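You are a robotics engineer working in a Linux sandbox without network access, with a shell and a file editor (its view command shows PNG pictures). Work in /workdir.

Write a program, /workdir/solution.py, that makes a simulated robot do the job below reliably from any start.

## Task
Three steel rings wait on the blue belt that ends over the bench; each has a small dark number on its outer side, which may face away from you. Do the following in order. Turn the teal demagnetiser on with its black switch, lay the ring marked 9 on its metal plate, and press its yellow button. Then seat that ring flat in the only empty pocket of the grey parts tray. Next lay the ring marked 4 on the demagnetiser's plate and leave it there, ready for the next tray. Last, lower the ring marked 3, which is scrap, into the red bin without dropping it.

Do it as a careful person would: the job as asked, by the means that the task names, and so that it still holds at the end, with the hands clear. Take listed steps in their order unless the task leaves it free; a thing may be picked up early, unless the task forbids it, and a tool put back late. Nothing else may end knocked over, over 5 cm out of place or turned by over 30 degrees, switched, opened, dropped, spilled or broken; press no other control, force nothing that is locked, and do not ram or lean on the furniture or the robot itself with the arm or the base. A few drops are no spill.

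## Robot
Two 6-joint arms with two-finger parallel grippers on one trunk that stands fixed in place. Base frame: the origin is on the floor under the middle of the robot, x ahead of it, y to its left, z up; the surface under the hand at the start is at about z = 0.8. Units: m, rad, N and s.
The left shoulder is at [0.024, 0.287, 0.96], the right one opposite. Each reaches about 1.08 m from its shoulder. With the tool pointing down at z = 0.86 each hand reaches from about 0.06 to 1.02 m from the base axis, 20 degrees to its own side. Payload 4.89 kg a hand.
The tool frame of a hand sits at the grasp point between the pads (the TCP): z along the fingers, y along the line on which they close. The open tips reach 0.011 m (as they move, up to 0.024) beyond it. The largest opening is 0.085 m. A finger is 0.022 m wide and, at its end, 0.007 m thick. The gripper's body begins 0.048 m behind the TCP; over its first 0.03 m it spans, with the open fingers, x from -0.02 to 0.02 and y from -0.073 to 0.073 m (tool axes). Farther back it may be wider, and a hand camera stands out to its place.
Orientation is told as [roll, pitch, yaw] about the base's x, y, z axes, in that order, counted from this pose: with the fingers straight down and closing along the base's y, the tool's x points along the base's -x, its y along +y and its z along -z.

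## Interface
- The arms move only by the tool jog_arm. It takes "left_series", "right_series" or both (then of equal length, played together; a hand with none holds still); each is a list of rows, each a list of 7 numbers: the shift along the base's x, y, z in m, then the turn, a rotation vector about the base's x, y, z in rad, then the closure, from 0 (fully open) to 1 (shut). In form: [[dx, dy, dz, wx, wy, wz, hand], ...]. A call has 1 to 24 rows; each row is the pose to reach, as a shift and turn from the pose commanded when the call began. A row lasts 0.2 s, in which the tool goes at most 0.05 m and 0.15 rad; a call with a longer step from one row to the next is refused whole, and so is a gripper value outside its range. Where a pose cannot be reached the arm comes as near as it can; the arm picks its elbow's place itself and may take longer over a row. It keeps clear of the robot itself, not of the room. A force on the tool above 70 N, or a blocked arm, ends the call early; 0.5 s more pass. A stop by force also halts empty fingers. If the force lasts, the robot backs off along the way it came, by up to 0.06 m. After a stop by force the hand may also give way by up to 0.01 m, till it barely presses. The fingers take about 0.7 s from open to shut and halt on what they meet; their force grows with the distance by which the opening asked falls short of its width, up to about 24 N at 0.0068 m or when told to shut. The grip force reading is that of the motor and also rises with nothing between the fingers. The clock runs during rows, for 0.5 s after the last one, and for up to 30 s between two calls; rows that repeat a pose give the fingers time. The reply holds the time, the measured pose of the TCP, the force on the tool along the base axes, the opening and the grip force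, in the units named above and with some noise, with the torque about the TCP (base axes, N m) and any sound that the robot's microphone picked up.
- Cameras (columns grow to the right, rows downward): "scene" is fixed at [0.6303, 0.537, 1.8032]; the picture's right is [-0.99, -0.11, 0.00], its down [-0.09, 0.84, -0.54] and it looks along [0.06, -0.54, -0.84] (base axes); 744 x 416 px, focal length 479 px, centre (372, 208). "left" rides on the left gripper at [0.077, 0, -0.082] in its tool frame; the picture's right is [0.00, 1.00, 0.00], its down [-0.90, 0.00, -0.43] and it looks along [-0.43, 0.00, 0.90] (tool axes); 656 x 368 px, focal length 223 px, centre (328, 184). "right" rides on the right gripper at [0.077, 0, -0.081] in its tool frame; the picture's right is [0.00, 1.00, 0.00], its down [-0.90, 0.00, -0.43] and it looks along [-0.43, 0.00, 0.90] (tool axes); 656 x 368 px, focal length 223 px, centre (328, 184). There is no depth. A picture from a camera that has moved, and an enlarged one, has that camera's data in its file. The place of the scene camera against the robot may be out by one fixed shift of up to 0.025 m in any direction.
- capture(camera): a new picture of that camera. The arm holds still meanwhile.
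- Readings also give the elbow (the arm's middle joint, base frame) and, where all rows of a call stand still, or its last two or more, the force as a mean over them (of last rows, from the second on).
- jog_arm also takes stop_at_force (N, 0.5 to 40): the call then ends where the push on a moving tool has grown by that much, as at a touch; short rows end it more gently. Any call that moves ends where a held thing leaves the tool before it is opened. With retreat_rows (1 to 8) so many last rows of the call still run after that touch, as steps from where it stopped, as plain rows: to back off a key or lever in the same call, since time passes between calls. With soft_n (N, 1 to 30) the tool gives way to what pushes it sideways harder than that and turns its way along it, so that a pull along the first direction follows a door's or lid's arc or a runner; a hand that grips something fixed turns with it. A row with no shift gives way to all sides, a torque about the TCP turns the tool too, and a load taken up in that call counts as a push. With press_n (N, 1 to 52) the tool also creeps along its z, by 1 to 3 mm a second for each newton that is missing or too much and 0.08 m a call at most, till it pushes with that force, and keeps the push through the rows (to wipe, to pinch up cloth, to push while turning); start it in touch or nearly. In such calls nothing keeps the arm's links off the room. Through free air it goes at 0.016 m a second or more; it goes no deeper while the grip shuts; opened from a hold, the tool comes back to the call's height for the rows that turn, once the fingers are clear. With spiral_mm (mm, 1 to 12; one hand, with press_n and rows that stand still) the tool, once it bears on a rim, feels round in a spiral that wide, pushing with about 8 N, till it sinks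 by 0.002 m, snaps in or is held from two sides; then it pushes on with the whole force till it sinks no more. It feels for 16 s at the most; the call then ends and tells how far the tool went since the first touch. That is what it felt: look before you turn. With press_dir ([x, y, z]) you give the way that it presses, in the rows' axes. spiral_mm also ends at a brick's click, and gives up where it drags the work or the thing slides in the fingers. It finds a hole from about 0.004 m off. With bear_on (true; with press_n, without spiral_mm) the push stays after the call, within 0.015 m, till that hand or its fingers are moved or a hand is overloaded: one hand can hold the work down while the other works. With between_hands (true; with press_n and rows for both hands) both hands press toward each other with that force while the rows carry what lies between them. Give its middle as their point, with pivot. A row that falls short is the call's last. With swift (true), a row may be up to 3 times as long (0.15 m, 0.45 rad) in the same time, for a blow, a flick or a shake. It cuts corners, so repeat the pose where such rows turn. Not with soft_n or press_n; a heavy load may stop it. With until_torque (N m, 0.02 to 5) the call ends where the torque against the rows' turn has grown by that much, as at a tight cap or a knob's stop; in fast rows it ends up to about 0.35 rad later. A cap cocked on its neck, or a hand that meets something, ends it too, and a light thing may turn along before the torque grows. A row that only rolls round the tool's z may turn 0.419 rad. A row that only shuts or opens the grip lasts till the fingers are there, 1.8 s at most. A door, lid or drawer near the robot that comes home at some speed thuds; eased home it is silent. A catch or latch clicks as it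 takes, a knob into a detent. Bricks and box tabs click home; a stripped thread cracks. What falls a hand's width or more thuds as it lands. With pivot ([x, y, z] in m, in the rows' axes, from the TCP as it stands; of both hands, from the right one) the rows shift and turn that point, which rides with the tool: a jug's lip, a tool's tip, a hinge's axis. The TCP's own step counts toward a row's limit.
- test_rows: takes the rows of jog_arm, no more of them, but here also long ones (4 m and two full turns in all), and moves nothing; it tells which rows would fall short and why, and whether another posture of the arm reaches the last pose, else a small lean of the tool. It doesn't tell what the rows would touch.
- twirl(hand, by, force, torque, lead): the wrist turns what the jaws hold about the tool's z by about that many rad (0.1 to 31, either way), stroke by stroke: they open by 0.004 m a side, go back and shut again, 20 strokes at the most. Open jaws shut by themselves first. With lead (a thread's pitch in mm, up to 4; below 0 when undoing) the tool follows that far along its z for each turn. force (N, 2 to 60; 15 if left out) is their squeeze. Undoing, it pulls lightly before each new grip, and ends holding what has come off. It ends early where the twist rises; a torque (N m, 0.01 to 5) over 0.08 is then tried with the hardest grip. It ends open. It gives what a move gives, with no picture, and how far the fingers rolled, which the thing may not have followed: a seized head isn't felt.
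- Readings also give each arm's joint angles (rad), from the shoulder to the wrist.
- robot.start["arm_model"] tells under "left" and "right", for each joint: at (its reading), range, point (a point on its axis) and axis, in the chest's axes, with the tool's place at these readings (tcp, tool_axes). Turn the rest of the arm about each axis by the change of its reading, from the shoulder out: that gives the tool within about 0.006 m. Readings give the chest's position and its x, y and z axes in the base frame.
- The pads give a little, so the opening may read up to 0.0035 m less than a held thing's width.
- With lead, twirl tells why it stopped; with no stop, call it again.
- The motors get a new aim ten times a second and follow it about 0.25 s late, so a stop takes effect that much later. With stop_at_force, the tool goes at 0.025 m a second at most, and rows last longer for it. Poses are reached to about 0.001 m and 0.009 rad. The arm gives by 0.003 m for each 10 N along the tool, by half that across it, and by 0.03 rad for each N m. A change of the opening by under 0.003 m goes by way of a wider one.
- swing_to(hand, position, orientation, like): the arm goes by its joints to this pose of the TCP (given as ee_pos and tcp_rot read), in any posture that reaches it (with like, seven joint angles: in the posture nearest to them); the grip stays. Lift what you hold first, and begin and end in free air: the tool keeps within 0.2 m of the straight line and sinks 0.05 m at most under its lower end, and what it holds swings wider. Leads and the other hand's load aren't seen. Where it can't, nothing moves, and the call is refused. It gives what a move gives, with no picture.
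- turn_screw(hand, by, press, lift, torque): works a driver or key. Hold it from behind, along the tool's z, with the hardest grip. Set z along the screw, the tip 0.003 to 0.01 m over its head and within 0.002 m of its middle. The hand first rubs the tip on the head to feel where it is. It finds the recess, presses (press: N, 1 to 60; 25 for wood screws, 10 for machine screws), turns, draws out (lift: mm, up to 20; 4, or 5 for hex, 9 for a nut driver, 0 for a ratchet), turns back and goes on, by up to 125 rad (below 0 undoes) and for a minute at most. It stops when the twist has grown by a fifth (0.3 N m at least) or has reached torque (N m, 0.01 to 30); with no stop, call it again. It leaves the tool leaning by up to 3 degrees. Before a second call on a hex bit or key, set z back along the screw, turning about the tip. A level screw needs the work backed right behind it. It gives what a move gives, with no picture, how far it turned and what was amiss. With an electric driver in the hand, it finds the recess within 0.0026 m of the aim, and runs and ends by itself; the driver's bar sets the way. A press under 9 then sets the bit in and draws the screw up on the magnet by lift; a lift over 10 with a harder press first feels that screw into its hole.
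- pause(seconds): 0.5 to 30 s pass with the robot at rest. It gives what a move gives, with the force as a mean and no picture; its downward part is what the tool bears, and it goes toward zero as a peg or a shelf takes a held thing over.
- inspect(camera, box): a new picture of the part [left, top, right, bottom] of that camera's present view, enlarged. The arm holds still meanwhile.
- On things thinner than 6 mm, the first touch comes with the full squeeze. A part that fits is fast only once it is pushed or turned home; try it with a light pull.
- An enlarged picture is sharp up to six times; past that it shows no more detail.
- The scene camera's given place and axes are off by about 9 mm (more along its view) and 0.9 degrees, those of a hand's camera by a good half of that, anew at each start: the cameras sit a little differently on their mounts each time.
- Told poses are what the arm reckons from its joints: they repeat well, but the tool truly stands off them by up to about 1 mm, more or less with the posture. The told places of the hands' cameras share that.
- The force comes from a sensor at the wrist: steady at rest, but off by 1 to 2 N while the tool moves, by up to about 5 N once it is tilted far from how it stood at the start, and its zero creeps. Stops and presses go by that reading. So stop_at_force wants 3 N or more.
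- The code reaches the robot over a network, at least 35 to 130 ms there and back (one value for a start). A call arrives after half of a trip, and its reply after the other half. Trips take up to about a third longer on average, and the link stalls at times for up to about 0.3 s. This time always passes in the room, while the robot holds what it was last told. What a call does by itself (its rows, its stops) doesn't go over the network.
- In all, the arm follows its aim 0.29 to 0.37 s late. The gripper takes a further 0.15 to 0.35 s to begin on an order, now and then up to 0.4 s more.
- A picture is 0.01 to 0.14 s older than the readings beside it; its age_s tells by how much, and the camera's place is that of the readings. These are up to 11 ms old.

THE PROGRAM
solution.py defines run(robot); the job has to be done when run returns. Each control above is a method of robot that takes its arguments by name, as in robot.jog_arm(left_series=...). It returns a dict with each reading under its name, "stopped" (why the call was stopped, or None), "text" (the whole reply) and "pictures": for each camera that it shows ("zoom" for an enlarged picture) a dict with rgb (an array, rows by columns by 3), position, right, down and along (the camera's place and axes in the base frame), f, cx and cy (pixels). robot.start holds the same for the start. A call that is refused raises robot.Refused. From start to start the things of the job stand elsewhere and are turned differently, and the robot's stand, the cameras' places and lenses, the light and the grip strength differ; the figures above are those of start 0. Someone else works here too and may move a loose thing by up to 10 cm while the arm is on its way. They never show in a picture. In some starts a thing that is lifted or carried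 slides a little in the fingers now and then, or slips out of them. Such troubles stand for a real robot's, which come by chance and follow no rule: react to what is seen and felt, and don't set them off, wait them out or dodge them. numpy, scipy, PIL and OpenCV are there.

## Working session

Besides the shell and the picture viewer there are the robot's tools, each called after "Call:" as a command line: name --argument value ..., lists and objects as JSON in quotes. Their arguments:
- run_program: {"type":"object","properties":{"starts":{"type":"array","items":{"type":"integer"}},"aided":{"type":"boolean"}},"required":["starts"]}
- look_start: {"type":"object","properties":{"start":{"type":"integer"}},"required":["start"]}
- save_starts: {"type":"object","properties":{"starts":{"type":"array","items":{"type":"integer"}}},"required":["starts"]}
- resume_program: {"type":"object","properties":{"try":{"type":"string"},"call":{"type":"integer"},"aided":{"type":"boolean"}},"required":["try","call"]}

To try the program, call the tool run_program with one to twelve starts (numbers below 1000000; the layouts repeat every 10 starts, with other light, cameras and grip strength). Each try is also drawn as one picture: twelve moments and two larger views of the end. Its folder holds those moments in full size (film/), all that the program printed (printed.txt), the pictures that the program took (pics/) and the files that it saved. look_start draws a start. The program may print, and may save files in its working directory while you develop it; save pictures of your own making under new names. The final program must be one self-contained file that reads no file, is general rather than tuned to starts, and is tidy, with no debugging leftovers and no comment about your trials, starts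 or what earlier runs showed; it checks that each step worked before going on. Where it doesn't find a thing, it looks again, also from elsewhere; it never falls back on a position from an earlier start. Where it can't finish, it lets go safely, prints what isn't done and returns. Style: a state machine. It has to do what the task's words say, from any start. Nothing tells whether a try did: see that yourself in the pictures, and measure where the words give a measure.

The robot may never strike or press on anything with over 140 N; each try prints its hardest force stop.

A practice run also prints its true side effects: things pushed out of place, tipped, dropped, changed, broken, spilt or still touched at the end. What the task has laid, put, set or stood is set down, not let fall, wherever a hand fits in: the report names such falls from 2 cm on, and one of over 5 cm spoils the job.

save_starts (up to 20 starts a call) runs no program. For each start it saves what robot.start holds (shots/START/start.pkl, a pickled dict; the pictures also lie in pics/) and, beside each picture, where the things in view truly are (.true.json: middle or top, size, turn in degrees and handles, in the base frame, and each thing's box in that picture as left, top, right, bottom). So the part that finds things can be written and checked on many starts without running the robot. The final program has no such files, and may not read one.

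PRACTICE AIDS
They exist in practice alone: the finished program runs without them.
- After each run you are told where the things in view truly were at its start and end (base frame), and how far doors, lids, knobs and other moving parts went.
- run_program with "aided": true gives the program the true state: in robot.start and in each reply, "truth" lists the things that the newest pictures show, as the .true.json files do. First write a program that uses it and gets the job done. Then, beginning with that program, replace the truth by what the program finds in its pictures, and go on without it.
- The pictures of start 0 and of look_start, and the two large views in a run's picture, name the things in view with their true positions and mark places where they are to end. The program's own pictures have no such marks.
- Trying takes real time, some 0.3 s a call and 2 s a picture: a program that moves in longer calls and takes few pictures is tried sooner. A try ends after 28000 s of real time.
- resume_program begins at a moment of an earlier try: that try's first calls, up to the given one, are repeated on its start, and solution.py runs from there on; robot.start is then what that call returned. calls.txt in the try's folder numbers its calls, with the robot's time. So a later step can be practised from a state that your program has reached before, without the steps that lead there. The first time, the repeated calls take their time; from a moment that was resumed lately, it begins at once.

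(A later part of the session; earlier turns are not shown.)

Call:
run_program --starts '[1030,2741,35172,48613,590324,66055,7486,812347,93058,104569,31,47]'

```text
start 1030: the program ran to its end; ended at 341 s after 210 calls; force stops 0; side effects: none; picture: runs/014_start1030/film.png
truly, at the start (base frame, m): demagnetiser switch middle [0.822, 0.33, 0.862], turned to 0.0 degrees (shut 0.0, open 60.0); steel ring middle [1.081, -0.205, 0.893], turned 82.0 degrees; demagnetiser plate top [0.82, 0.2, 0.85], turned -90.0 degrees; demagnetiser pulse button middle [0.768, 0.318, 0.856], slid to -0.0 (shut 0.0, open 0.004); third tray pocket top [0.559, 0.157, 0.805], turned -90.0 degrees; steel ring middle [0.745, -0.216, 0.893], turned 111.0 degrees; steel ring middle [0.581, -0.218, 0.893], turned 106.0 degrees; steel ring middle [0.559, 0.25, 0.818], turned -90.0 degrees; steel ring middle [0.652, 0.157, 0.818], turned -90.0 degrees; steel ring middle [0.652, 0.25, 0.818], turned -22.0 degrees; parts tray middle [0.605, 0.25, 0.809], turned -90.0 degrees; reject bin middle [0.323, -0.296, 0.862], turned -154.0 degrees; steel ring middle [0.559, 0.343, 0.818], turned -90.0 degrees; steel ring middle [0.652, 0.343, 0.818], turned -39.0 degrees
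truly, at the end (base frame, m): demagnetiser switch middle [0.822, 0.33, 0.862], turned to 60.0 degrees (shut 0.0, open 60.0); steel ring middle [0.56, 0.157, 0.818], turned 102.0 degrees; demagnetiser plate top [0.82, 0.2, 0.85], turned -90.0 degrees; demagnetiser pulse button middle [0.768, 0.318, 0.856], slid to -0.0 (shut 0.0, open 0.004); third tray pocket top [0.559, 0.157, 0.805], turned -90.0 degrees; steel ring middle [0.82, 0.2, 0.863], turned 111.0 degrees; steel ring middle [0.306, -0.304, 0.817], turned 107.0 degrees; reject bin top [0.323, -0.296, 0.804], turned -154.0 degrees; bench scale tare button middle [0.524, 0.465, 0.819], slid to -0.0 (shut 0.0, open 0.002); steel ring middle [0.559, 0.343, 0.818], turned -90.0 degrees; bench scale middle [0.61, 0.52, 0.809], turned -90.0 degrees; steel ring middle [0.652, 0.343, 0.818], turned -39.0 degrees; reject bin middle [0.323, -0.296, 0.862], turned -154.0 degrees; height gauge lever middle [0.648, -0.693, 0.938], turned to -0.0 degrees (shut 0.0, open 60.0); steel ring middle [0.559, 0.25, 0.818], turned -90.0 degrees; parts tray middle [0.605, 0.25, 0.809], turned -90.0 degrees
truly, parts that move: demagnetiser switch turns from 0 (shut) to 60 (open) degrees: 0 at the start, 0 to 60 on the way, 60 at the end; demagnetiser pulse button slides from 0 (shut) to 4 (open) mm: -0 at the start, -0 to 3.6 on the way, -0 at the end; height gauge lever turns from 0 (shut) to 60 (open) degrees: -0 at the start, -0 to -0 on the way, -0 at the end; bench scale tare button slides from 0 (shut) to 2 (open) mm: -0 at the start, -0 to -0 on the way, -0 at the end; spray bottle trigger turns from 0 (shut) to 20 (open) degrees: -0 at the start, -0 to -0 on the way, -0 at the end; ramp roller turns from 0 (shut) to 360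 (open) degrees: 0 at the start, 0 to 0 on the way, 0 at the end; ramp roller turns from 0 (shut) to 360 (open) degrees: 0 at the start, 0 to 0 on the way, 0 at the end; ramp roller turns from 0 (shut) to 360 (open) degrees: 0 at the start, 0 to 0 on the way, 0 at the end
lay_first_ring: ring 9 is not where it was
The job is done.

start 2741: the program ran to its end; ended at 316 s after 188 calls; force stops 0; side effects: none; picture: runs/014_start2741/film.png
truly, at the start (base frame, m): demagnetiser switch middle [0.822, 0.23, 0.862], turned to 0.0 degrees (shut 0.0, open 60.0); steel ring middle [0.872, -0.29, 0.893], turned -146.0 degrees; demagnetiser plate top [0.82, 0.1, 0.85], turned -90.0 degrees; demagnetiser pulse button middle [0.768, 0.218, 0.856], slid to -0.0 (shut 0.0, open 0.004); third tray pocket top [0.559, 0.057, 0.805], turned -90.0 degrees; steel ring middle [0.752, -0.339, 0.893], turned 88.0 degrees; steel ring middle [0.649, -0.325, 0.893], turned -169.0 degrees; reject bin top [0.333, -0.416, 0.804], turned -158.0 degrees; steel ring middle [0.559, 0.15, 0.818], turned -90.0 degrees; steel ring middle [0.559, 0.243, 0.818], turned -90.0 degrees; parts tray middle [0.605, 0.15, 0.809], turned -90.0 degrees; steel ring middle [0.652, 0.15, 0.818], turned -22.0 degrees; steel ring middle [0.652, 0.057, 0.818], turned -90.0 degrees; steel ring middle [0.652, 0.243, 0.818], turned -39.0 degrees; bench scale tare button middle [0.524, 0.365, 0.819], slid to -0.0 (shut 0.0, open 0.002)
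truly, at the end (base frame, m): demagnetiser switch middle [0.822, 0.23, 0.862], turned to 60.0 degrees (shut 0.0, open 60.0); steel ring middle [0.559, 0.057, 0.818], turned -146.0 degrees; demagnetiser plate top [0.82, 0.1, 0.85], turned -90.0 degrees; demagnetiser pulse button middle [0.768, 0.218, 0.856], slid to -0.0 (shut 0.0, open 0.004); third tray pocket top [0.559, 0.057, 0.805], turned -90.0 degrees; steel ring middle [0.821, 0.1, 0.863], turned 88.0 degrees; steel ring middle [0.315, -0.422, 0.817], turned -166.0 degrees; reject bin top [0.333, -0.416, 0.804], turned -158.0 degrees; bench scale tare button middle [0.524, 0.365, 0.819], slid to -0.0 (shut 0.0, open 0.002); reject bin middle [0.333, -0.416, 0.862], turned -158.0 degrees; bench scale middle [0.61, 0.42, 0.809], turned -90.0 degrees; steel ring middle [0.559, 0.243, 0.818], turned -90.0 degrees; steel ring middle [0.652, 0.243, 0.818], turned -39.0 degrees; steel ring middle [0.559, 0.15, 0.818], turned -90.0 degrees
truly, parts that move: demagnetiser switch turns from 0 (shut) to 60 (open) degrees: 0 at the start, 0 to 60 on the way, 60 at the end; demagnetiser pulse button slides from 0 (shut) to 4 (open) mm: -0 at the start, -0 to 3.7 on the way, -0 at the end; bench scale tare button slides from 0 (shut) to 2 (open) mm: -0 at the start, -0 to -0 on the way, -0 at the end; ramp roller turns from 0 (shut) to 360 (open) degrees: 0 at the start, 0 to 0 on the way, 0 at the end; ramp roller turns from 0 (shut) to 360 (open) degrees: 0 at the start, 0 to 0 on the way, 0 at the end; ramp roller turns from 0 (shut) to 360 (open) degrees: 0 at the start, 0 to 0 on the way, 0 at the end; ramp roller turns from 0 (shut) to 360 (open) degrees: 0 at the start, 0 to 0 on the way, 0 at the end; ramp roller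 turns from 0 (shut) to 360 (open) degrees: 0 at the start, 0 to 0 on the way, 0 at the end
The job is done.

start 35172: the program ran to its end; ended at 283 s after 185 calls; force stops 0; side effects: none; picture: runs/014_start35172/film.png
truly, at the start (base frame, m): demagnetiser switch middle [0.772, 0.28, 0.862], turned to 0.0 degrees (shut 0.0, open 60.0); steel ring middle [1.107, -0.283, 0.893], turned 177.0 degrees; demagnetiser plate top [0.77, 0.15, 0.85], turned -90.0 degrees; demagnetiser pulse button middle [0.718, 0.268, 0.856], slid to -0.0 (shut 0.0, open 0.004); third tray pocket top [0.509, 0.107, 0.805], turned -90.0 degrees; steel ring middle [0.679, -0.269, 0.893], turned -86.0 degrees; steel ring middle [0.504, -0.257, 0.893], turned -167.0 degrees; steel ring middle [0.509, 0.2, 0.818], turned -90.0 degrees; steel ring middle [0.509, 0.293, 0.818], turned -90.0 degrees; steel ring middle [0.602, 0.2, 0.818], turned -22.0 degrees; steel ring middle [0.602, 0.293, 0.818], turned -39.0 degrees; parts tray middle [0.555, 0.2, 0.809], turned -90.0 degrees; steel ring middle [0.602, 0.107, 0.818], turned -90.0 degrees; bench scale tare button middle [0.474, 0.415, 0.819], slid to -0.0 (shut 0.0, open 0.002)
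truly, at the end (base frame, m): demagnetiser switch middle [0.772, 0.28, 0.862], turned to 60.0 degrees (shut 0.0, open 60.0); steel ring middle [0.51, 0.107, 0.818], turned -112.0 degrees; demagnetiser plate top [0.77, 0.15, 0.85], turned -90.0 degrees; demagnetiser pulse button middle [0.718, 0.268, 0.856], slid to -0.0 (shut 0.0, open 0.004); third tray pocket top [0.509, 0.107, 0.805], turned -90.0 degrees; steel ring middle [0.771, 0.151, 0.863], turned -86.0 degrees; steel ring middle [0.298, -0.355, 0.817], turned -166.0 degrees; reject bin top [0.314, -0.358, 0.804], turned 170.0 degrees; bench scale middle [0.56, 0.47, 0.809], turned -90.0 degrees; steel ring middle [0.509, 0.293, 0.818], turned -90.0 degrees; reject bin middle [0.314, -0.358, 0.862], turned 170.0 degrees; steel ring middle [0.602, 0.293, 0.818], turned -39.0 degrees; height gauge lever middle [0.598, -0.743, 0.938], turned to -0.0 degrees (shut 0.0, open 60.0); steel ring middle [0.509, 0.2, 0.818], turned -90.0 degrees; steel ring middle [0.602, 0.2, 0.818], turned -22.0 degrees; parts tray middle [0.555, 0.2, 0.809], turned -90.0 degrees
truly, parts that move: demagnetiser switch turns from 0 (shut) to 60 (open) degrees: 0 at the start, 0 to 60 on the way, 60 at the end; demagnetiser pulse button slides from 0 (shut) to 4 (open) mm: -0 at the start, -0 to 3.4 on the way, -0 at the end; bench scale tare button slides from 0 (shut) to 2 (open) mm: -0 at the start, -0 to -0 on the way, -0 at the end; height gauge lever turns from 0 (shut) to 60 (open) degrees: -0 at the start, -0 to -0 on the way, -0 at the end; spray bottle trigger turns from 0 (shut) to 20 (open) degrees: -0 at the start, -0 to -0 on the way, -0 at the end; ramp roller turns from 0 (shut) to 360 (open) degrees: 0 at the start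, 0 to 0 on the way, 0 at the end; ramp roller turns from 0 (shut) to 360 (open) degrees: 0 at the start, 0 to 0 on the way, 0 at the end; ramp roller turns from 0 (shut) to 360 (open) degrees: 0 at the start, 0 to 0 on the way, 0 at the end
The job is done.

start 48613: the program ran to its end; ended at 322 s after 193 calls; force stops 0; side effects: none; picture: runs/014_start48613/film.png
truly, at the start (base frame, m): demagnetiser switch middle [0.822, 0.23, 0.862], turned to 0.0 degrees (shut 0.0, open 60.0); steel ring middle [0.862, -0.298, 0.893], turned -127.0 degrees; demagnetiser plate top [0.82, 0.1, 0.85], turned -90.0 degrees; demagnetiser pulse button middle [0.768, 0.218, 0.856], slid to -0.0 (shut 0.0, open 0.004); third tray pocket top [0.559, 0.057, 0.805], turned -90.0 degrees; steel ring middle [0.73, -0.294, 0.893], turned 31.0 degrees; steel ring middle [0.57, -0.285, 0.893], turned 101.0 degrees; reject bin top [0.331, -0.288, 0.804], turned 165.0 degrees; steel ring middle [0.559, 0.243, 0.818], turned -90.0 degrees; steel ring middle [0.559, 0.15, 0.818], turned -90.0 degrees; reject bin middle [0.331, -0.288, 0.862], turned 165.0 degrees; steel ring middle [0.652, 0.243, 0.818], turned -39.0 degrees; steel ring middle [0.652, 0.15, 0.818], turned -22.0 degrees; parts tray middle [0.605, 0.15, 0.809], turned -90.0 degrees; bench scale tare button middle [0.524, 0.365, 0.819], slid to -0.0 (shut 0.0, open 0.002); steel ring middle [0.652, 0.057, 0.818], turned -90.0 degrees
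truly, at the end (base frame, m): demagnetiser switch middle [0.822, 0.23, 0.862], turned to 60.0 degrees (shut 0.0, open 60.0); steel ring middle [0.56, 0.057, 0.818], turned -127.0 degrees; demagnetiser plate top [0.82, 0.1, 0.85], turned -90.0 degrees; demagnetiser pulse button middle [0.768, 0.218, 0.856], slid to -0.0 (shut 0.0, open 0.004); third tray pocket top [0.559, 0.057, 0.805], turned -90.0 degrees; steel ring middle [0.821, 0.099, 0.863], turned 30.0 degrees; steel ring middle [0.314, -0.282, 0.817], turned 100.0 degrees; reject bin top [0.331, -0.288, 0.804], turned 165.0 degrees; bench scale tare button middle [0.524, 0.365, 0.819], slid to -0.0 (shut 0.0, open 0.002); bench scale middle [0.61, 0.42, 0.809], turned -90.0 degrees; reject bin middle [0.331, -0.288, 0.862], turned 165.0 degrees; steel ring middle [0.559, 0.243, 0.818], turned -90.0 degrees; steel ring middle [0.652, 0.243, 0.818], turned -39.0 degrees; steel ring middle [0.559, 0.15, 0.818], turned -90.0 degrees
truly, parts that move: demagnetiser switch turns from 0 (shut) to 60 (open) degrees: 0 at the start, 0 to 60 on the way, 60 at the end; demagnetiser pulse button slides from 0 (shut) to 4 (open) mm: -0 at the start, -0 to 3.4 on the way, -0 at the end; bench scale tare button slides from 0 (shut) to 2 (open) mm: -0 at the start, -0 to -0 on the way, -0 at the end; ramp roller turns from 0 (shut) to 360 (open) degrees: 0 at the start, 0 to 0 on the way, 0 at the end; ramp roller turns from 0 (shut) to 360 (open) degrees: 0 at the start, 0 to 0 on the way, 0 at the end; ramp roller turns from 0 (shut) to 360 (open) degrees: 0 at the start, 0 to 0 on the way, 0 at the end; ramp roller turns from 0 (shut) to 360 (open) degrees: 0 at the start, 0 to 0 on the way, 0 at the end; ramp roller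 turns from 0 (shut) to 360 (open) degrees: 0 at the start, 0 to 0 on the way, 0 at the end
The job is done.

start 590324: the program ran to its end; ended at 291 s after 182 calls; force stops 0; side effects: none; picture: runs/014_start590324/film.png
truly, at the start (base frame, m): demagnetiser switch middle [0.822, 0.23, 0.862], turned to 0.0 degrees (shut 0.0, open 60.0); steel ring middle [1.05, -0.312, 0.893], turned 53.0 degrees; demagnetiser plate top [0.82, 0.1, 0.85], turned -90.0 degrees; demagnetiser pulse button middle [0.768, 0.218, 0.856], slid to -0.0 (shut 0.0, open 0.004); third tray pocket top [0.559, 0.057, 0.805], turned -90.0 degrees; steel ring middle [0.78, -0.314, 0.893], turned -98.0 degrees; steel ring middle [0.561, -0.291, 0.893], turned -56.0 degrees; reject bin top [0.336, -0.42, 0.804], turned -134.0 degrees; steel ring middle [0.559, 0.243, 0.818], turned -90.0 degrees; steel ring middle [0.559, 0.15, 0.818], turned -90.0 degrees; steel ring middle [0.652, 0.243, 0.818], turned -39.0 degrees; steel ring middle [0.652, 0.15, 0.818], turned -22.0 degrees; parts tray middle [0.605, 0.15, 0.809], turned -90.0 degrees; bench scale tare button middle [0.524, 0.365, 0.819], slid to -0.0 (shut 0.0, open 0.002); steel ring middle [0.652, 0.057, 0.818], turned -90.0 degrees; bench scale middle [0.61, 0.42, 0.809], turned -90.0 degrees
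truly, at the end (base frame, m): demagnetiser switch middle [0.822, 0.23, 0.862], turned to 60.0 degrees (shut 0.0, open 60.0); steel ring middle [0.559, 0.056, 0.818], turned 73.0 degrees; demagnetiser plate top [0.82, 0.1, 0.85], turned -90.0 degrees; demagnetiser pulse button middle [0.768, 0.218, 0.856], slid to -0.0 (shut 0.0, open 0.004); third tray pocket top [0.559, 0.057, 0.805], turned -90.0 degrees; steel ring middle [0.821, 0.099, 0.863], turned -98.0 degrees; steel ring middle [0.323, -0.434, 0.817], turned 21.0 degrees; reject bin top [0.336, -0.42, 0.804], turned -134.0 degrees; reject bin middle [0.336, -0.42, 0.862], turned -134.0 degrees; bench scale middle [0.61, 0.42, 0.809], turned -90.0 degrees; steel ring middle [0.559, 0.243, 0.818], turned -90.0 degrees; steel ring middle [0.652, 0.243, 0.818], turned -39.0 degrees; steel ring middle [0.559, 0.15, 0.818], turned -90.0 degrees; spray bottle trigger middle [0.883, 0.595, 1.025], turned to -0.0 degrees (shut 0.0, open 20.0)
truly, parts that move: demagnetiser switch turns from 0 (shut) to 60 (open) degrees: 0 at the start, 0 to 60 on the way, 60 at the end; demagnetiser pulse button slides from 0 (shut) to 4 (open) mm: -0 at the start, -0 to 3.4 on the way, -0 at the end; bench scale tare button slides from 0 (shut) to 2 (open) mm: -0 at the start, -0 to -0 on the way, -0 at the end; spray bottle trigger turns from 0 (shut) to 20 (open) degrees: -0 at the start, -0 to -0 on the way, -0 at the end; ramp roller turns from 0 (shut) to 360 (open) degrees: 0 at the start, 0 to 0 on the way, 0 at the end; ramp roller turns from 0 (shut) to 360 (open) degrees: 0 at the start, 0 to 0 on the way, 0 at the end; ramp roller turns from 0 (shut) to 360 (open) degrees: 0 at the start, 0 to 0 on the way, 0 at the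 end; ramp roller turns from 0 (shut) to 360 (open) degrees: 0 at the start, 0 to 0 on the way, 0 at the end
The job is done.

start 66055: the program ran to its end; ended at 339 s after 204 calls; force stops 0; side effects: none; picture: runs/014_start66055/film.png
truly, at the start (base frame, m): demagnetiser switch middle [0.872, 0.23, 0.862], turned to 0.0 degrees (shut 0.0, open 60.0); steel ring middle [0.973, -0.292, 0.893], turned 124.0 degrees; demagnetiser plate top [0.87, 0.1, 0.85], turned -90.0 degrees; demagnetiser pulse button middle [0.818, 0.218, 0.856], slid to -0.0 (shut 0.0, open 0.004); third tray pocket top [0.609, 0.057, 0.805], turned -90.0 degrees; steel ring middle [0.81, -0.289, 0.893], turned 99.0 degrees; steel ring middle [0.617, -0.308, 0.893], turned 31.0 degrees; reject bin top [0.378, -0.469, 0.804], turned 46.0 degrees; steel ring middle [0.609, 0.15, 0.818], turned -90.0 degrees; steel ring middle [0.609, 0.243, 0.818], turned -90.0 degrees; parts tray middle [0.655, 0.15, 0.809], turned -90.0 degrees; steel ring middle [0.702, 0.15, 0.818], turned -22.0 degrees; reject bin middle [0.378, -0.469, 0.862], turned 46.0 degrees; steel ring middle [0.702, 0.057, 0.818], turned -90.0 degrees; bench scale tare button middle [0.574, 0.365, 0.819], slid to -0.0 (shut 0.0, open 0.002)
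truly, at the end (base frame, m): demagnetiser switch middle [0.872, 0.23, 0.862], turned to 60.0 degrees (shut 0.0, open 60.0); steel ring middle [0.609, 0.057, 0.818], turned 129.0 degrees; demagnetiser plate top [0.87, 0.1, 0.85], turned -90.0 degrees; demagnetiser pulse button middle [0.818, 0.218, 0.856], slid to -0.0 (shut 0.0, open 0.004); third tray pocket top [0.609, 0.057, 0.805], turned -90.0 degrees; steel ring middle [0.871, 0.102, 0.863], turned 98.0 degrees; steel ring middle [0.364, -0.483, 0.817], turned 38.0 degrees; reject bin top [0.378, -0.469, 0.804], turned 46.0 degrees; reject bin middle [0.378, -0.469, 0.862], turned 46.0 degrees; bench scale tare button middle [0.574, 0.365, 0.819], slid to -0.0 (shut 0.0, open 0.002); bench scale middle [0.66, 0.42, 0.809], turned -90.0 degrees; steel ring middle [0.609, 0.243, 0.818], turned -90.0 degrees; steel ring middle [0.702, 0.243, 0.818], turned -39.0 degrees; steel ring middle [0.609, 0.15, 0.818], turned -90.0 degrees
truly, parts that move: demagnetiser switch turns from 0 (shut) to 60 (open) degrees: 0 at the start, 0 to 60 on the way, 60 at the end; demagnetiser pulse button slides from 0 (shut) to 4 (open) mm: -0 at the start, -0 to 3.4 on the way, -0 at the end; bench scale tare button slides from 0 (shut) to 2 (open) mm: -0 at the start, -0 to -0 on the way, -0 at the end; ramp roller turns from 0 (shut) to 360 (open) degrees: 0 at the start, 0 to 0 on the way, 0 at the end; ramp roller turns from 0 (shut) to 360 (open) degrees: 0 at the start, 0 to 0 on the way, 0 at the end; ramp roller turns from 0 (shut) to 360 (open) degrees: 0 at the start, 0 to 0 on the way, 0 at the end; ramp roller turns from 0 (shut) to 360 (open) degrees: 0 at the start, 0 to 0 on the way, 0 at the end; ramp roller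 turns from 0 (shut) to 360 (open) degrees: 0 at the start, 0 to 0 on the way, 0 at the end
The job is done.

start 7486: the program ran to its end; ended at 390 s after 242 calls; force stops 0; side effects: none; picture: runs/014_start7486/film.png
truly, at the start (base frame, m): demagnetiser switch middle [0.822, 0.28, 0.862], turned to 0.0 degrees (shut 0.0, open 60.0); steel ring middle [1.032, -0.273, 0.893], turned -2.0 degrees; demagnetiser plate top [0.82, 0.15, 0.85], turned -90.0 degrees; demagnetiser pulse button middle [0.768, 0.268, 0.856], slid to -0.0 (shut 0.0, open 0.004); third tray pocket top [0.559, 0.107, 0.805], turned -90.0 degrees; steel ring middle [0.793, -0.256, 0.893], turned 120.0 degrees; steel ring middle [0.576, -0.253, 0.893], turned 77.0 degrees; reject bin top [0.331, -0.436, 0.804], turned 82.0 degrees; steel ring middle [0.559, 0.2, 0.818], turned -90.0 degrees
truly, at the end (base frame, m): demagnetiser switch middle [0.822, 0.28, 0.862], turned to 60.0 degrees (shut 0.0, open 60.0); steel ring middle [0.559, 0.108, 0.818], turned -17.0 degrees; demagnetiser plate top [0.82, 0.15, 0.85], turned -90.0 degrees; demagnetiser pulse button middle [0.768, 0.268, 0.856], slid to -0.0 (shut 0.0, open 0.004); third tray pocket top [0.559, 0.107, 0.805], turned -90.0 degrees; steel ring middle [0.822, 0.153, 0.863], turned 120.0 degrees; steel ring middle [0.326, -0.455, 0.817], turned 99.0 degrees; reject bin top [0.331, -0.436, 0.804], turned 82.0 degrees; reject bin middle [0.331, -0.436, 0.862], turned 82.0 degrees; bench scale middle [0.61, 0.47, 0.809], turned -90.0 degrees; steel ring middle [0.559, 0.293, 0.818], turned -90.0 degrees; steel ring middle [0.652, 0.293, 0.818], turned -39.0 degrees; steel ring middle [0.559,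 0.2, 0.818], turned -90.0 degrees; height gauge lever middle [0.648, -0.743, 0.938], turned to -0.0 degrees (shut 0.0, open 60.0); parts tray middle [0.605, 0.2, 0.809], turned -90.0 degrees; steel ring middle [0.652, 0.2, 0.818], turned -22.0 degrees
truly, parts that move: demagnetiser switch turns from 0 (shut) to 60 (open) degrees: 0 at the start, 0 to 60 on the way, 60 at the end; demagnetiser pulse button slides from 0 (shut) to 4 (open) mm: -0 at the start, -0 to 3.5 on the way, -0 at the end; height gauge lever turns from 0 (shut) to 60 (open) degrees: -0 at the start, -0 to -0 on the way, -0 at the end; bench scale tare button slides from 0 (shut) to 2 (open) mm: -0 at the start, -0 to -0 on the way, -0 at the end; spray bottle trigger turns from 0 (shut) to 20 (open) degrees: -0 at the start, -0 to -0 on the way, -0 at the end; ramp roller turns from 0 (shut) to 360 (open) degrees: 0 at the start, 0 to 0 on the way, 0 at the end; ramp roller turns from 0 (shut) to 360 (open) degrees: 0 at the start, 0 to 0 on the way, 0 at the end; ramp roller turns from 0 (shut) to 360 (open) degrees: 0 at the start, 0 to 0 on the way, 0 at the end
lay_first_ring: the ring no longer sits well in the fingers
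set_down: the ring no longer sits well in the fingers
set_down: the ring no longer sits well in the fingers
The job is done.

start 812347: the program ran to its end; ended at 284 s after 191 calls; force stops 0; side effects: none; picture: runs/014_start812347/film.png
truly, at the start (base frame, m): demagnetiser switch middle [0.822, 0.23, 0.862], turned to 0.0 degrees (shut 0.0, open 60.0); steel ring middle [0.896, -0.308, 0.893], turned -160.0 degrees; demagnetiser plate top [0.82, 0.1, 0.85], turned -90.0 degrees; demagnetiser pulse button middle [0.768, 0.218, 0.856], slid to -0.0 (shut 0.0, open 0.004); third tray pocket top [0.559, 0.057, 0.805], turned -90.0 degrees; steel ring middle [0.693, -0.319, 0.893], turned 118.0 degrees; steel ring middle [0.569, -0.331, 0.893], turned 5.0 degrees; reject bin top [0.329, -0.126, 0.804], turned 65.0 degrees; steel ring middle [0.559, 0.243, 0.818], turned -90.0 degrees; steel ring middle [0.559, 0.15, 0.818], turned -90.0 degrees; bench scale tare button middle [0.524, 0.365, 0.819], slid to -0.0 (shut 0.0, open 0.002); steel ring middle [0.652, 0.243, 0.818], turned -39.0 degrees; parts tray middle [0.605, 0.15, 0.809], turned -90.0 degrees; steel ring middle [0.652, 0.15, 0.818], turned -22.0 degrees; bench scale middle [0.61, 0.42, 0.809], turned -90.0 degrees; steel ring middle [0.652, 0.057, 0.818], turned -90.0 degrees
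truly, at the end (base frame, m): demagnetiser switch middle [0.822, 0.23, 0.862], turned to 60.0 degrees (shut 0.0, open 60.0); steel ring middle [0.559, 0.056, 0.818], turned -161.0 degrees; demagnetiser plate top [0.82, 0.1, 0.85], turned -90.0 degrees; demagnetiser pulse button middle [0.768, 0.218, 0.856], slid to -0.0 (shut 0.0, open 0.004); third tray pocket top [0.559, 0.057, 0.805], turned -90.0 degrees; steel ring middle [0.819, 0.101, 0.863], turned 118.0 degrees; steel ring middle [0.319, -0.142, 0.817], turned 24.0 degrees; reject bin top [0.329, -0.126, 0.804], turned 65.0 degrees; bench scale middle [0.61, 0.42, 0.809], turned -90.0 degrees; steel ring middle [0.558, 0.243, 0.818], turned -90.0 degrees; steel ring middle [0.651, 0.243, 0.818], turned -39.0 degrees; steel ring middle [0.559, 0.15, 0.818], turned -90.0 degrees; spray bottle trigger middle [0.883, 0.596, 1.025], turned to -0.0 degrees (shut 0.0, open 20.0)
truly, parts that move: demagnetiser switch turns from 0 (shut) to 60 (open) degrees: 0 at the start, 0 to 60 on the way, 60 at the end; demagnetiser pulse button slides from 0 (shut) to 4 (open) mm: -0 at the start, -0 to 3.4 on the way, -0 at the end; bench scale tare button slides from 0 (shut) to 2 (open) mm: -0 at the start, -0 to -0 on the way, -0 at the end; spray bottle trigger turns from 0 (shut) to 20 (open) degrees: -0 at the start, -0 to -0 on the way, -0 at the end; ramp roller turns from 0 (shut) to 360 (open) degrees: 0 at the start, 0 to 0 on the way, 0 at the end; ramp roller turns from 0 (shut) to 360 (open) degrees: 0 at the start, 0 to 0 on the way, 0 at the end; ramp roller turns from 0 (shut) to 360 (open) degrees: 0 at the start, 0 to 0 on the way, 0 at the end; ramp roller turns from 0 (shut) to 360 (open) degrees: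 0 at the start, 0 to 0 on the way, 0 at the end
The job is done.

start 93058: the program ran to its end; ended at 298 s after 191 calls; force stops 0; side effects: none; picture: runs/014_start93058/film.png
truly, at the start (base frame, m): demagnetiser switch middle [0.822, 0.23, 0.862], turned to 0.0 degrees (shut 0.0, open 60.0); steel ring middle [0.957, -0.334, 0.893], turned -5.0 degrees; demagnetiser plate top [0.82, 0.1, 0.85], turned -90.0 degrees; demagnetiser pulse button middle [0.768, 0.218, 0.856], slid to -0.0 (shut 0.0, open 0.004); third tray pocket top [0.559, 0.057, 0.805], turned -90.0 degrees; steel ring middle [0.723, -0.3, 0.893], turned 9.0 degrees; steel ring middle [0.607, -0.31, 0.893], turned -20.0 degrees; reject bin top [0.35, -0.224, 0.804], turned -52.0 degrees; steel ring middle [0.559, 0.243, 0.818], turned -90.0 degrees; steel ring middle [0.559, 0.15, 0.818], turned -90.0 degrees; steel ring middle [0.652, 0.243, 0.818], turned -39.0 degrees; steel ring middle [0.652, 0.15, 0.818], turned -22.0 degrees; parts tray middle [0.605, 0.15, 0.809], turned -90.0 degrees; reject bin middle [0.35, -0.224, 0.862], turned -52.0 degrees; bench scale tare button middle [0.524, 0.365, 0.819], slid to -0.0 (shut 0.0, open 0.002); steel ring middle [0.652, 0.057, 0.818], turned -90.0 degrees
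truly, at the end (base frame, m): demagnetiser switch middle [0.822, 0.23, 0.862], turned to 60.0 degrees (shut 0.0, open 60.0); steel ring middle [0.56, 0.057, 0.818], turned -4.0 degrees; demagnetiser plate top [0.82, 0.1, 0.85], turned -90.0 degrees; demagnetiser pulse button middle [0.768, 0.218, 0.856], slid to -0.0 (shut 0.0, open 0.004); third tray pocket top [0.559, 0.057, 0.805], turned -90.0 degrees; steel ring middle [0.821, 0.099, 0.863], turned 9.0 degrees; steel ring middle [0.339, -0.209, 0.817], turned -23.0 degrees; reject bin top [0.35, -0.224, 0.804], turned -52.0 degrees; bench scale tare button middle [0.524, 0.365, 0.819], slid to -0.0 (shut 0.0, open 0.002); bench scale middle [0.61, 0.42, 0.809], turned -90.0 degrees; steel ring middle [0.559, 0.243, 0.818], turned -90.0 degrees; reject bin middle [0.35, -0.224, 0.862], turned -52.0 degrees; steel ring middle [0.652, 0.243, 0.818], turned -39.0 degrees; steel ring middle [0.559, 0.15, 0.818], turned -90.0 degrees
truly, parts that move: demagnetiser switch turns from 0 (shut) to 60 (open) degrees: 0 at the start, 0 to 60 on the way, 60 at the end; demagnetiser pulse button slides from 0 (shut) to 4 (open) mm: -0 at the start, -0 to 3.6 on the way, -0 at the end; bench scale tare button slides from 0 (shut) to 2 (open) mm: -0 at the start, -0 to -0 on the way, -0 at the end; ramp roller turns from 0 (shut) to 360 (open) degrees: 0 at the start, 0 to 0 on the way, 0 at the end; ramp roller turns from 0 (shut) to 360 (open) degrees: 0 at the start, 0 to 0 on the way, 0 at the end; ramp roller turns from 0 (shut) to 360 (open) degrees: 0 at the start, 0 to 0 on the way, 0 at the end; ramp roller turns from 0 (shut) to 360 (open) degrees: 0 at the start, 0 to 0 on the way, 0 at the end; ramp roller turns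 from 0 (shut) to 360 (open) degrees: 0 at the start, 0 to 0 on the way, 0 at the end
The job is done.

start 104569: the program ran to its end; ended at 310 s after 190 calls; force stops 0; side effects: none; picture: runs/014_start104569/film.png
truly, at the start (base frame, m): demagnetiser switch middle [0.872, 0.28, 0.862], turned to 0.0 degrees (shut 0.0, open 60.0); steel ring middle [0.882, -0.241, 0.893], turned 104.0 degrees; demagnetiser plate top [0.87, 0.15, 0.85], turned -90.0 degrees; demagnetiser pulse button middle [0.818, 0.268, 0.856], slid to -0.0 (shut 0.0, open 0.004); third tray pocket top [0.609, 0.107, 0.805], turned -90.0 degrees; steel ring middle [0.745, -0.26, 0.893], turned -65.0 degrees; steel ring middle [0.657, -0.26, 0.893], turned -20.0 degrees; reject bin top [0.438, -0.181, 0.804], turned -19.0 degrees; steel ring middle [0.609, 0.2, 0.818], turned -90.0 degrees; steel ring middle [0.609, 0.293, 0.818], turned -90.0 degrees; reject bin middle [0.438, -0.181, 0.862], turned -19.0 degrees; parts tray middle [0.655, 0.2, 0.809], turned -90.0 degrees; bench scale tare button middle [0.574, 0.415, 0.819], slid to -0.0 (shut 0.0, open 0.002); steel ring middle [0.702, 0.2, 0.818], turned -22.0 degrees; steel ring middle [0.702, 0.293, 0.818], turned -39.0 degrees; steel ring middle [0.702, 0.107, 0.818], turned -90.0 degrees
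truly, at the end (base frame, m): demagnetiser switch middle [0.872, 0.28, 0.862], turned to 60.0 degrees (shut 0.0, open 60.0); steel ring middle [0.609, 0.107, 0.818], turned 104.0 degrees; demagnetiser plate top [0.87, 0.15, 0.85], turned -90.0 degrees; demagnetiser pulse button middle [0.818, 0.268, 0.856], slid to -0.0 (shut 0.0, open 0.004); third tray pocket top [0.609, 0.107, 0.805], turned -90.0 degrees; steel ring middle [0.869, 0.15, 0.863], turned -65.0 degrees; steel ring middle [0.422, -0.176, 0.817], turned -19.0 degrees; reject bin top [0.438, -0.181, 0.804], turned -19.0 degrees; bench scale tare button middle [0.574, 0.415, 0.819], slid to -0.0 (shut 0.0, open 0.002); steel ring middle [0.609, 0.293, 0.818], turned -90.0 degrees; bench scale middle [0.66, 0.47, 0.809], turned -90.0 degrees; reject bin middle [0.438, -0.181, 0.862], turned -19.0 degrees; steel ring middle [0.702, 0.293, 0.818], turned -39.0 degrees; steel ring middle [0.609, 0.2, 0.818], turned -90.0 degrees; height gauge lever middle [0.698, -0.743, 0.938], turned to -0.0 degrees (shut 0.0, open 60.0); parts tray middle [0.655, 0.2, 0.809], turned -90.0 degrees
truly, parts that move: demagnetiser switch turns from 0 (shut) to 60 (open) degrees: 0 at the start, 0 to 60 on the way, 60 at the end; demagnetiser pulse button slides from 0 (shut) to 4 (open) mm: -0 at the start, -0 to 3.3 on the way, -0 at the end; bench scale tare button slides from 0 (shut) to 2 (open) mm: -0 at the start, -0 to -0 on the way, -0 at the end; height gauge lever turns from 0 (shut) to 60 (open) degrees: -0 at the start, -0 to -0 on the way, -0 at the end; ramp roller turns from 0 (shut) to 360 (open) degrees: 0 at the start, 0 to 0 on the way, 0 at the end; ramp roller turns from 0 (shut) to 360 (open) degrees: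 0 at the start, 0 to 0 on the way, 0 at the end; ramp roller turns from 0 (shut) to 360 (open) degrees: 0 at the start, 0 to 0 on the way, 0 at the end; ramp roller turns from 0 (shut) to 360 (open) degrees: 0 at the start, 0 to 0 on the way, 0 at the end
The job is done.

start 31: the program ran to its end; ended at 300 s after 198 calls; force stops 0; side effects: none; picture: runs/014_start31/film.png
truly, at the start (base frame, m): demagnetiser switch middle [0.822, 0.23, 0.862], turned to 0.0 degrees (shut 0.0, open 60.0); steel ring middle [0.872, -0.29, 0.893], turned -146.0 degrees; demagnetiser plate top [0.82, 0.1, 0.85], turned -90.0 degrees; demagnetiser pulse button middle [0.768, 0.218, 0.856], slid to -0.0 (shut 0.0, open 0.004); third tray pocket top [0.559, 0.057, 0.805], turned -90.0 degrees; steel ring middle [0.752, -0.339, 0.893], turned 88.0 degrees; steel ring middle [0.649, -0.325, 0.893], turned -169.0 degrees; reject bin top [0.333, -0.416, 0.804], turned -158.0 degrees; steel ring middle [0.559, 0.15, 0.818], turned -90.0 degrees; steel ring middle [0.559, 0.243, 0.818], turned -90.0 degrees; steel ring middle [0.652, 0.15, 0.818], turned -22.0 degrees; parts tray middle [0.605, 0.15, 0.809], turned -90.0 degrees; steel ring middle [0.652, 0.243, 0.818], turned -39.0 degrees; steel ring middle [0.652, 0.057, 0.818], turned -90.0 degrees; bench scale tare button middle [0.524, 0.365, 0.819], slid to -0.0 (shut 0.0, open 0.002)
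truly, at the end (base frame, m): demagnetiser switch middle [0.822, 0.23, 0.862], turned to 60.0 degrees (shut 0.0, open 60.0); steel ring middle [0.559, 0.057, 0.818], turned -146.0 degrees; demagnetiser plate top [0.82, 0.1, 0.85], turned -90.0 degrees; demagnetiser pulse button middle [0.768, 0.218, 0.856], slid to -0.0 (shut 0.0, open 0.004); third tray pocket top [0.559, 0.057, 0.805], turned -90.0 degrees; steel ring middle [0.82, 0.1, 0.863], turned 88.0 degrees; steel ring middle [0.315, -0.422, 0.817], turned -167.0 degrees; reject bin top [0.333, -0.416, 0.804], turned -158.0 degrees; bench scale tare button middle [0.524, 0.365, 0.819], slid to -0.0 (shut 0.0, open 0.002); reject bin middle [0.333, -0.416, 0.862], turned -158.0 degrees; bench scale middle [0.61, 0.42, 0.809], turned -90.0 degrees; steel ring middle [0.559, 0.243, 0.818], turned -90.0 degrees; steel ring middle [0.652, 0.243, 0.818], turned -39.0 degrees; steel ring middle [0.559, 0.15, 0.818], turned -90.0 degrees
truly, parts that move: demagnetiser switch turns from 0 (shut) to 60 (open) degrees: 0 at the start, 0 to 60 on the way, 60 at the end; demagnetiser pulse button slides from 0 (shut) to 4 (open) mm: -0 at the start, -0 to 3.5 on the way, -0 at the end; bench scale tare button slides from 0 (shut) to 2 (open) mm: -0 at the start, -0 to -0 on the way, -0 at the end; ramp roller turns from 0 (shut) to 360 (open) degrees: 0 at the start, 0 to 0 on the way, 0 at the end; ramp roller turns from 0 (shut) to 360 (open) degrees: 0 at the start, 0 to 0 on the way, 0 at the end; ramp roller turns from 0 (shut) to 360 (open) degrees: 0 at the start, 0 to 0 on the way, 0 at the end; ramp roller turns from 0 (shut) to 360 (open) degrees: 0 at the start, 0 to 0 on the way, 0 at the end; ramp roller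 turns from 0 (shut) to 360 (open) degrees: 0 at the start, 0 to 0 on the way, 0 at the end
lay_first_ring: ring 9 is not where it was
The job is done.

start 47: the program ran to its end; ended at 305 s after 188 calls; force stops 0; side effects: none; picture: runs/014_start47/film.png
truly, at the start (base frame, m): demagnetiser switch middle [0.822, 0.23, 0.862], turned to 0.0 degrees (shut 0.0, open 60.0); steel ring middle [0.896, -0.308, 0.893], turned -160.0 degrees; demagnetiser plate top [0.82, 0.1, 0.85], turned -90.0 degrees; demagnetiser pulse button middle [0.768, 0.218, 0.856], slid to -0.0 (shut 0.0, open 0.004); third tray pocket top [0.559, 0.057, 0.805], turned -90.0 degrees; steel ring middle [0.693, -0.319, 0.893], turned 118.0 degrees; steel ring middle [0.569, -0.331, 0.893], turned 5.0 degrees; reject bin top [0.329, -0.126, 0.804], turned 65.0 degrees; steel ring middle [0.559, 0.15, 0.818], turned -90.0 degrees; steel ring middle [0.559, 0.243, 0.818], turned -90.0 degrees; steel ring middle [0.652, 0.15, 0.818], turned -22.0 degrees; steel ring middle [0.652, 0.243, 0.818], turned -39.0 degrees; parts tray middle [0.605, 0.15, 0.809], turned -90.0 degrees; bench scale tare button middle [0.524, 0.365, 0.819], slid to -0.0 (shut 0.0, open 0.002); reject bin middle [0.329, -0.126, 0.862], turned 65.0 degrees; steel ring middle [0.652, 0.057, 0.818], turned -90.0 degrees
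truly, at the end (base frame, m): demagnetiser switch middle [0.822, 0.23, 0.862], turned to 60.0 degrees (shut 0.0, open 60.0); steel ring middle [0.559, 0.057, 0.818], turned -161.0 degrees; demagnetiser plate top [0.82, 0.1, 0.85], turned -90.0 degrees; demagnetiser pulse button middle [0.768, 0.218, 0.856], slid to -0.0 (shut 0.0, open 0.004); third tray pocket top [0.559, 0.057, 0.805], turned -90.0 degrees; steel ring middle [0.819, 0.097, 0.863], turned 118.0 degrees; steel ring middle [0.32, -0.144, 0.817], turned 29.0 degrees; reject bin top [0.329, -0.126, 0.804], turned 65.0 degrees; bench scale tare button middle [0.524, 0.365, 0.819], slid to -0.0 (shut 0.0, open 0.002); bench scale middle [0.61, 0.42, 0.809], turned -90.0 degrees; steel ring middle [0.558, 0.243, 0.818], turned -90.0 degrees; steel ring middle [0.651, 0.243, 0.818], turned -39.0 degrees; steel ring middle [0.559, 0.15, 0.818], turned -90.0 degrees
truly, parts that move: demagnetiser switch turns from 0 (shut) to 60 (open) degrees: 0 at the start, 0 to 60 on the way, 60 at the end; demagnetiser pulse button slides from 0 (shut) to 4 (open) mm: -0 at the start, -0 to 3.4 on the way, -0 at the end; bench scale tare button slides from 0 (shut) to 2 (open) mm: -0 at the start, -0 to -0 on the way, -0 at the end; ramp roller turns from 0 (shut) to 360 (open) degrees: 0 at the start, 0 to 0 on the way, 0 at the end; ramp roller turns from 0 (shut) to 360 (open) degrees: 0 at the start, 0 to 0 on the way, 0 at the end; ramp roller turns from 0 (shut) to 360 (open) degrees: 0 at the start, 0 to 0 on the way, 0 at the end; ramp roller turns from 0 (shut) to 360 (open) degrees: 0 at the start, 0 to 0 on the way, 0 at the end; ramp roller turns from 0 (shut) to 360 (open) degrees: 0 at the start, 0 to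 0 on the way, 0 at the end
The job is done.
```

```bash
cd /workdir && grep -n "" runs/014_start7486/trace.txt | sed -n '/plan the plate/,/Done: lay ring 9/p' | cut -c1-230
```

```text
46:   . plan the plate right pick 40 lean 30 drop 45 cpu 1.1
47:   . sight (1.0310 -0.2733 0.9044 y-1 t0.2) 
48:   . jog r t=143 [1.0312 -0.2732 0.9259 | 40 29.9] F[-0.9  0.3 -0.6] M[ 0.05 -0.12  0.  ] op 0.0851 {'stop_at_force': 5}   
49:   . sight (1.0306 -0.2729 0.9045 y-1 t0.3) 
50:   . jog r t=146 [1.0304 -0.2732 0.8994 | 40 30.2] F[0.  0.4 0.1] M[0.01 0.03 0.03] op 0.0851 {'stop_at_force': 5}   
51:   . sight (1.0305 -0.2730 0.9045 y-1 t0.3) 
52:   . set_opening r t=148 (0.0,) -> 0.0799 grip 40.3 F[-0.5 -1.1  2.2] 
53:   . jog r t=151 [1.0308 -0.2732 0.9742 | 40 30.2] F[-0.4  0.6 -5. ] M[ 0.02 -0.06  0.  ] op 0.0799    
54:   . sight (1.0309 -0.2723 0.9789 y-1 t0.4) 
55:   . holding_pose [0.8210 0.1515 0.8713 | 45 30.2] 
56:   . jog r t=152 [1.0313 -0.2732 0.9749 | 40 30.2] F[-0.5  0.7 -4.6] M[ 0.   -0.09 -0.03] op 0.0799    
57:   . jog r t=156 [0.8202 0.1513 0.9754 | 45 30.1] F[-1.2  0.6 -4.6] M[ 0.04 -0.16 -0.04] op 0.0799    
58:   . jog r t=158 [0.8216 0.1517 0.9181 | 45 30.5] F[-0.5  0.3 -4.4] M[ 0.05 -0.05  0.02] op 0.0799    
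59:   . sight None at [0.822 0.152 0.921] 
60:lay_first_ring: the ring no longer sits well in the fingers
61:   . sight None at [0.822 0.152 0.921] 
62:set_down: the ring no longer sits well in the fingers
63:   . sight None at [0.822 0.152 0.921] 
64:set_down: the ring no longer sits well in the fingers
65:   . jog r t=161 [0.8217 0.1519 0.9746 | 45 30.5] F[-0.8  0.3 -4.7] M[ 0.06 -0.11 -0.01] op 0.0799    
66:   . jog r t=165 [1.0301 -0.2731 0.9753 | 15 30.4] F[-0.1  0.8 -4.7] M[-0.07 -0.06 -0.03] op 0.0799    
67:   . jog r t=169 [1.0298 -0.2737 0.9314 | 15 30.4] F[-0.1 -0.7 -4.9] M[ 0.15 -0.07  0.09] op 0.0799 {'stop_at_force': 4}   
68:   . jog r t=172 [1.0298 -0.2730 0.9001 | 15 30.4] F[-0.7  0.  -3.1] M[ 0.09 -0.07  0.03] op 0.0799 {'stop_at_force': 4} stopped in row 14 (right hand): touch;  lies on the row's line, as far  
69:   . set_opening r t=174 (0.085,) -> 0.0851 grip 0.0 F[-0.2 -0.2 -1. ] 
70:   . sight (1.0295 -0.2711 0.9051 y-26 t0.2) 
71:   . search (1.0295 -0.2711 0.9051 y-26 t0.2) cpu 3.6
72:   . plan the plate right pick 340 lean 30 drop 350 cpu 1.1
73:   . sight (1.0305 -0.2728 0.9047 y-26 t0.4) 
74:   . jog r t=202 [1.0308 -0.2723 0.9266 | 340 30.1] F[ 0.6 -0.2 -0.9] M[ 0.   -0.01 -0.01] op 0.0851 {'stop_at_force': 5}   
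75:   . sight (1.0305 -0.2729 0.9045 y-26 t0.6) 
76:   . jog r t=206 [1.0302 -0.2739 0.8996 | 340 30.2] F[ 1.  -0.7 -0.9] M[0.08 0.04 0.03] op 0.0851 {'stop_at_force': 5}   
77:   . sight (1.0301 -0.2725 0.9045 y-26 t1.1) 
78:   . set_opening r t=208 (0.0,) -> 0.0796 grip 40.9 F[0.2 0.5 1. ] 
79:   . jog r t=210 [1.0306 -0.2732 0.9740 | 340 30.1] F[ 0.4 -0.2 -5.5] M[ 0.01 -0.08 -0.02] op 0.0796    
80:   . sight (1.0304 -0.2732 0.9791 y-26 t1.2) 
81:   . holding_pose [0.8216 0.1520 0.8709 | 350 28.9] 
82:   . jog r t=211 [1.0308 -0.2732 0.9749 | 340 30.1] F[ 0.6 -0.1 -5.1] M[ 0.   -0.02 -0.02] op 0.0796    
83:   . jog r t=216 [0.8212 0.1514 0.9753 | 350 29.1] F[ 1.1 -0.3 -4.5] M[0.05 0.08 0.01] op 0.0796    
84:   . jog r t=218 [0.8212 0.1525 0.9176 | 350 29.1] F[ 0.7 -0.6 -4.9] M[0.08 0.01 0.05] op 0.0796    
85:   . sight (0.8213 0.1525 0.9220 y-16 t0.4) 
86:   . holding_pose [0.8215 0.1520 0.8716 | 350 29.2] 
87:   . jog r t=220 [0.8220 0.1515 0.8842 | 350 28.8] F[ 0.2 -0.4 -4.4] M[ 0.05 -0.03  0.05] op 0.0796    
88:   . jog r t=223 [0.8212 0.1526 0.8703 | 350 29.5] F[-0.1 -1.  -2.4] M[ 0.14 -0.07  0.06] op 0.0796 {'stop_at_force': 5} stopped in row 13 (right hand): touch;  lies on the row's line, as far  
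89:   . set_opening r t=224 (0.085,) -> 0.0851 grip 0.1 F[ 0.1 -0.8 -1. ] 
90:   . sight (0.8216 0.1524 0.8747 y-16 t0.6) 
91:Done: lay ring 9 on the plate.
123:   . plan the plate right pick 60 lean 20 drop 60 
124:   . sight (0.7917 -0.2561 0.9047 y121 t0.5) 
125:   . jog r t=310 [0.7923 -0.2566 0.9260 | 60 20.1] F[-0.7 -0.4  0.5] M[ 0.06 -0.04  0.04] op 0.0851 {'stop_at_force': 5}   
126:   . sight (0.7917 -0.2559 0.9046 y121 t0.7) 
127:   . jog r t=313 [0.7915 -0.2558 0.8998 | 60 20.0] F[-0.8 -0.5  0.5] M[ 0.1  -0.06  0.04] op 0.0851 {'stop_at_force': 5}   
128:   . sight (0.7914 -0.2560 0.9048 y121 t0.5) 
129:   . set_opening r t=315 (0.0,) -> 0.0799 grip 41.1 F[-1.1 -0.1 -0.5] 
130:   . jog r t=317 [0.7921 -0.2555 0.9742 | 61 20.1] F[-1.   0.3 -5.2] M[ 0.06 -0.13  0.  ] op 0.0799    
131:   . sight (0.7914 -0.2551 0.9793 y121 t0.2) 
132:   . holding_pose [0.8215 0.1521 0.8709 | 60 20.3] 
133:   . jog r t=318 [0.7916 -0.2564 0.9751 | 60 20.1] F[-0.9 -0.2 -4.2] M[ 0.07 -0.1   0.01] op 0.0799    
134:   . jog r t=322 [0.8211 0.1524 0.9747 | 60 20.3] F[-1.4 -0.7 -3.9] M[ 0.15 -0.19  0.01] op 0.0799    
135:   . jog r t=324 [0.8223 0.1516 0.9185 | 60 20.4] F[-0.7 -0.7 -4.1] M[ 0.16 -0.08  0.02] op 0.0799    
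136:   . sight (0.8217 0.1520 0.9234 y121 t0.5) 
137:   . holding_pose [0.8214 0.1519 0.8711 | 60 19.9] 
138:   . jog r t=326 [0.8219 0.1524 0.8829 | 60 19.9] F[-0.9  0.2 -3.9] M[ 0.02 -0.08  0.03] op 0.0799    
139:   . jog r t=329 [0.8208 0.1522 0.8698 | 60 19.8] F[-0.8 -0.4 -2.2] M[ 0.1  -0.07  0.04] op 0.0799 {'stop_at_force': 5} stopped in row 13 (right hand): touch;  lies on the row's line, as far  
140:   . set_opening r t=331 (0.085,) -> 0.0851 grip 0.1 F[-0.4 -0.4 -0.1] 
141:   . sight (0.8205 0.1527 0.8748 y121 t0.3) 
142:Done: lay ring 4 on the plate.
143:   . locate_bin [ 0.3302 -0.4363  0.8   ] -7.6 
144:   . plan the bin left pick 240 lean 13 drop 262 
145:   . sight (0.5767 -0.2526 0.9075 y77 t0.3) 
146:   . jog l t=352 [0.5768 -0.2529 0.9326 | 240 12.6] F[0.4 0.8 0.4] M[-0.08  0.06  0.02] op 0.0851 {'stop_at_force': 5}   
147:   . sight (0.5768 -0.2526 0.9075 y77 t0.4) 
148:   . jog l t=355 [0.5770 -0.2530 0.9051 | 240 13.1] F[-0.2  1.5  0.6] M[-0.17  0.    0.06] op 0.0851 {'stop_at_force': 5}   
149:   . sight (0.5769 -0.2528 0.9071 y77 t0.5) 
150:   . set_opening l t=358 (0.0,) -> 0.0799 grip 40.1 F[ 0.5 -0.2  0.5] 
151:   . jog l t=360 [0.5772 -0.2527 0.9748 | 240 13.1] F[ 0.1  0.8 -3.1] M[-0.11  0.03  0.03] op 0.0799    
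152:   . sight (0.5773 -0.2525 0.9763 y77 t0.4) 
153:   . holding_pose [0.3276 -0.4553 0.8285 | 262 13.4] 
154:   . jog l t=364 [0.3274 -0.4552 0.9983 | 262 13.3] F[ 0.1  0.3 -3.9] M[-0.05  0.05  0.01] op 0.0799    
155:   . sight (0.3279 -0.4548 1.0000 y99 t0.3) 
156:   . holding_pose [0.3276 -0.4555 0.8283 | 262 13.5] 
157:   . jog l t=366 [0.3274 -0.4558 0.9641 | 262 13.4] F[ 0.5  0.3 -2.9] M[-0.03  0.1   0.  ] op 0.0799    
158:   . jog l t=369 [0.3275 -0.4557 0.8997 | 263 13.4] F[-0.6  1.2 -3.3] M[-0.16 -0.05  0.03] op 0.0799 {'stop_at_force': 5}   
159:   . jog l t=373 [0.3280 -0.4556 0.8358 | 262 13.8] F[-0.1  0.2 -3.4] M[-0.02  0.03  0.01] op 0.0799 {'stop_at_force': 5}   
160:   . jog l t=375 [0.3274 -0.4554 0.8298 | 262 13.8] F[-0.2  0.8 -1.3] M[-0.04 -0.01  0.04] op 0.0799 {'stop_at_force': 5} stopped in row 8 (left hand): touch;  lies on the row's line, as far a  
161:   . set_opening l t=376 (0.085,) -> 0.0851 grip 0.0 F[0.  0.9 0.8] 
162:   . sight (0.3277 -0.4551 0.8317 y99 t0.3) 
163:Done: lower ring 3 into the bin.
164:   . sight (0.8228 0.1538 0.8780 y120 t0.4) 
165:The job is done.
```

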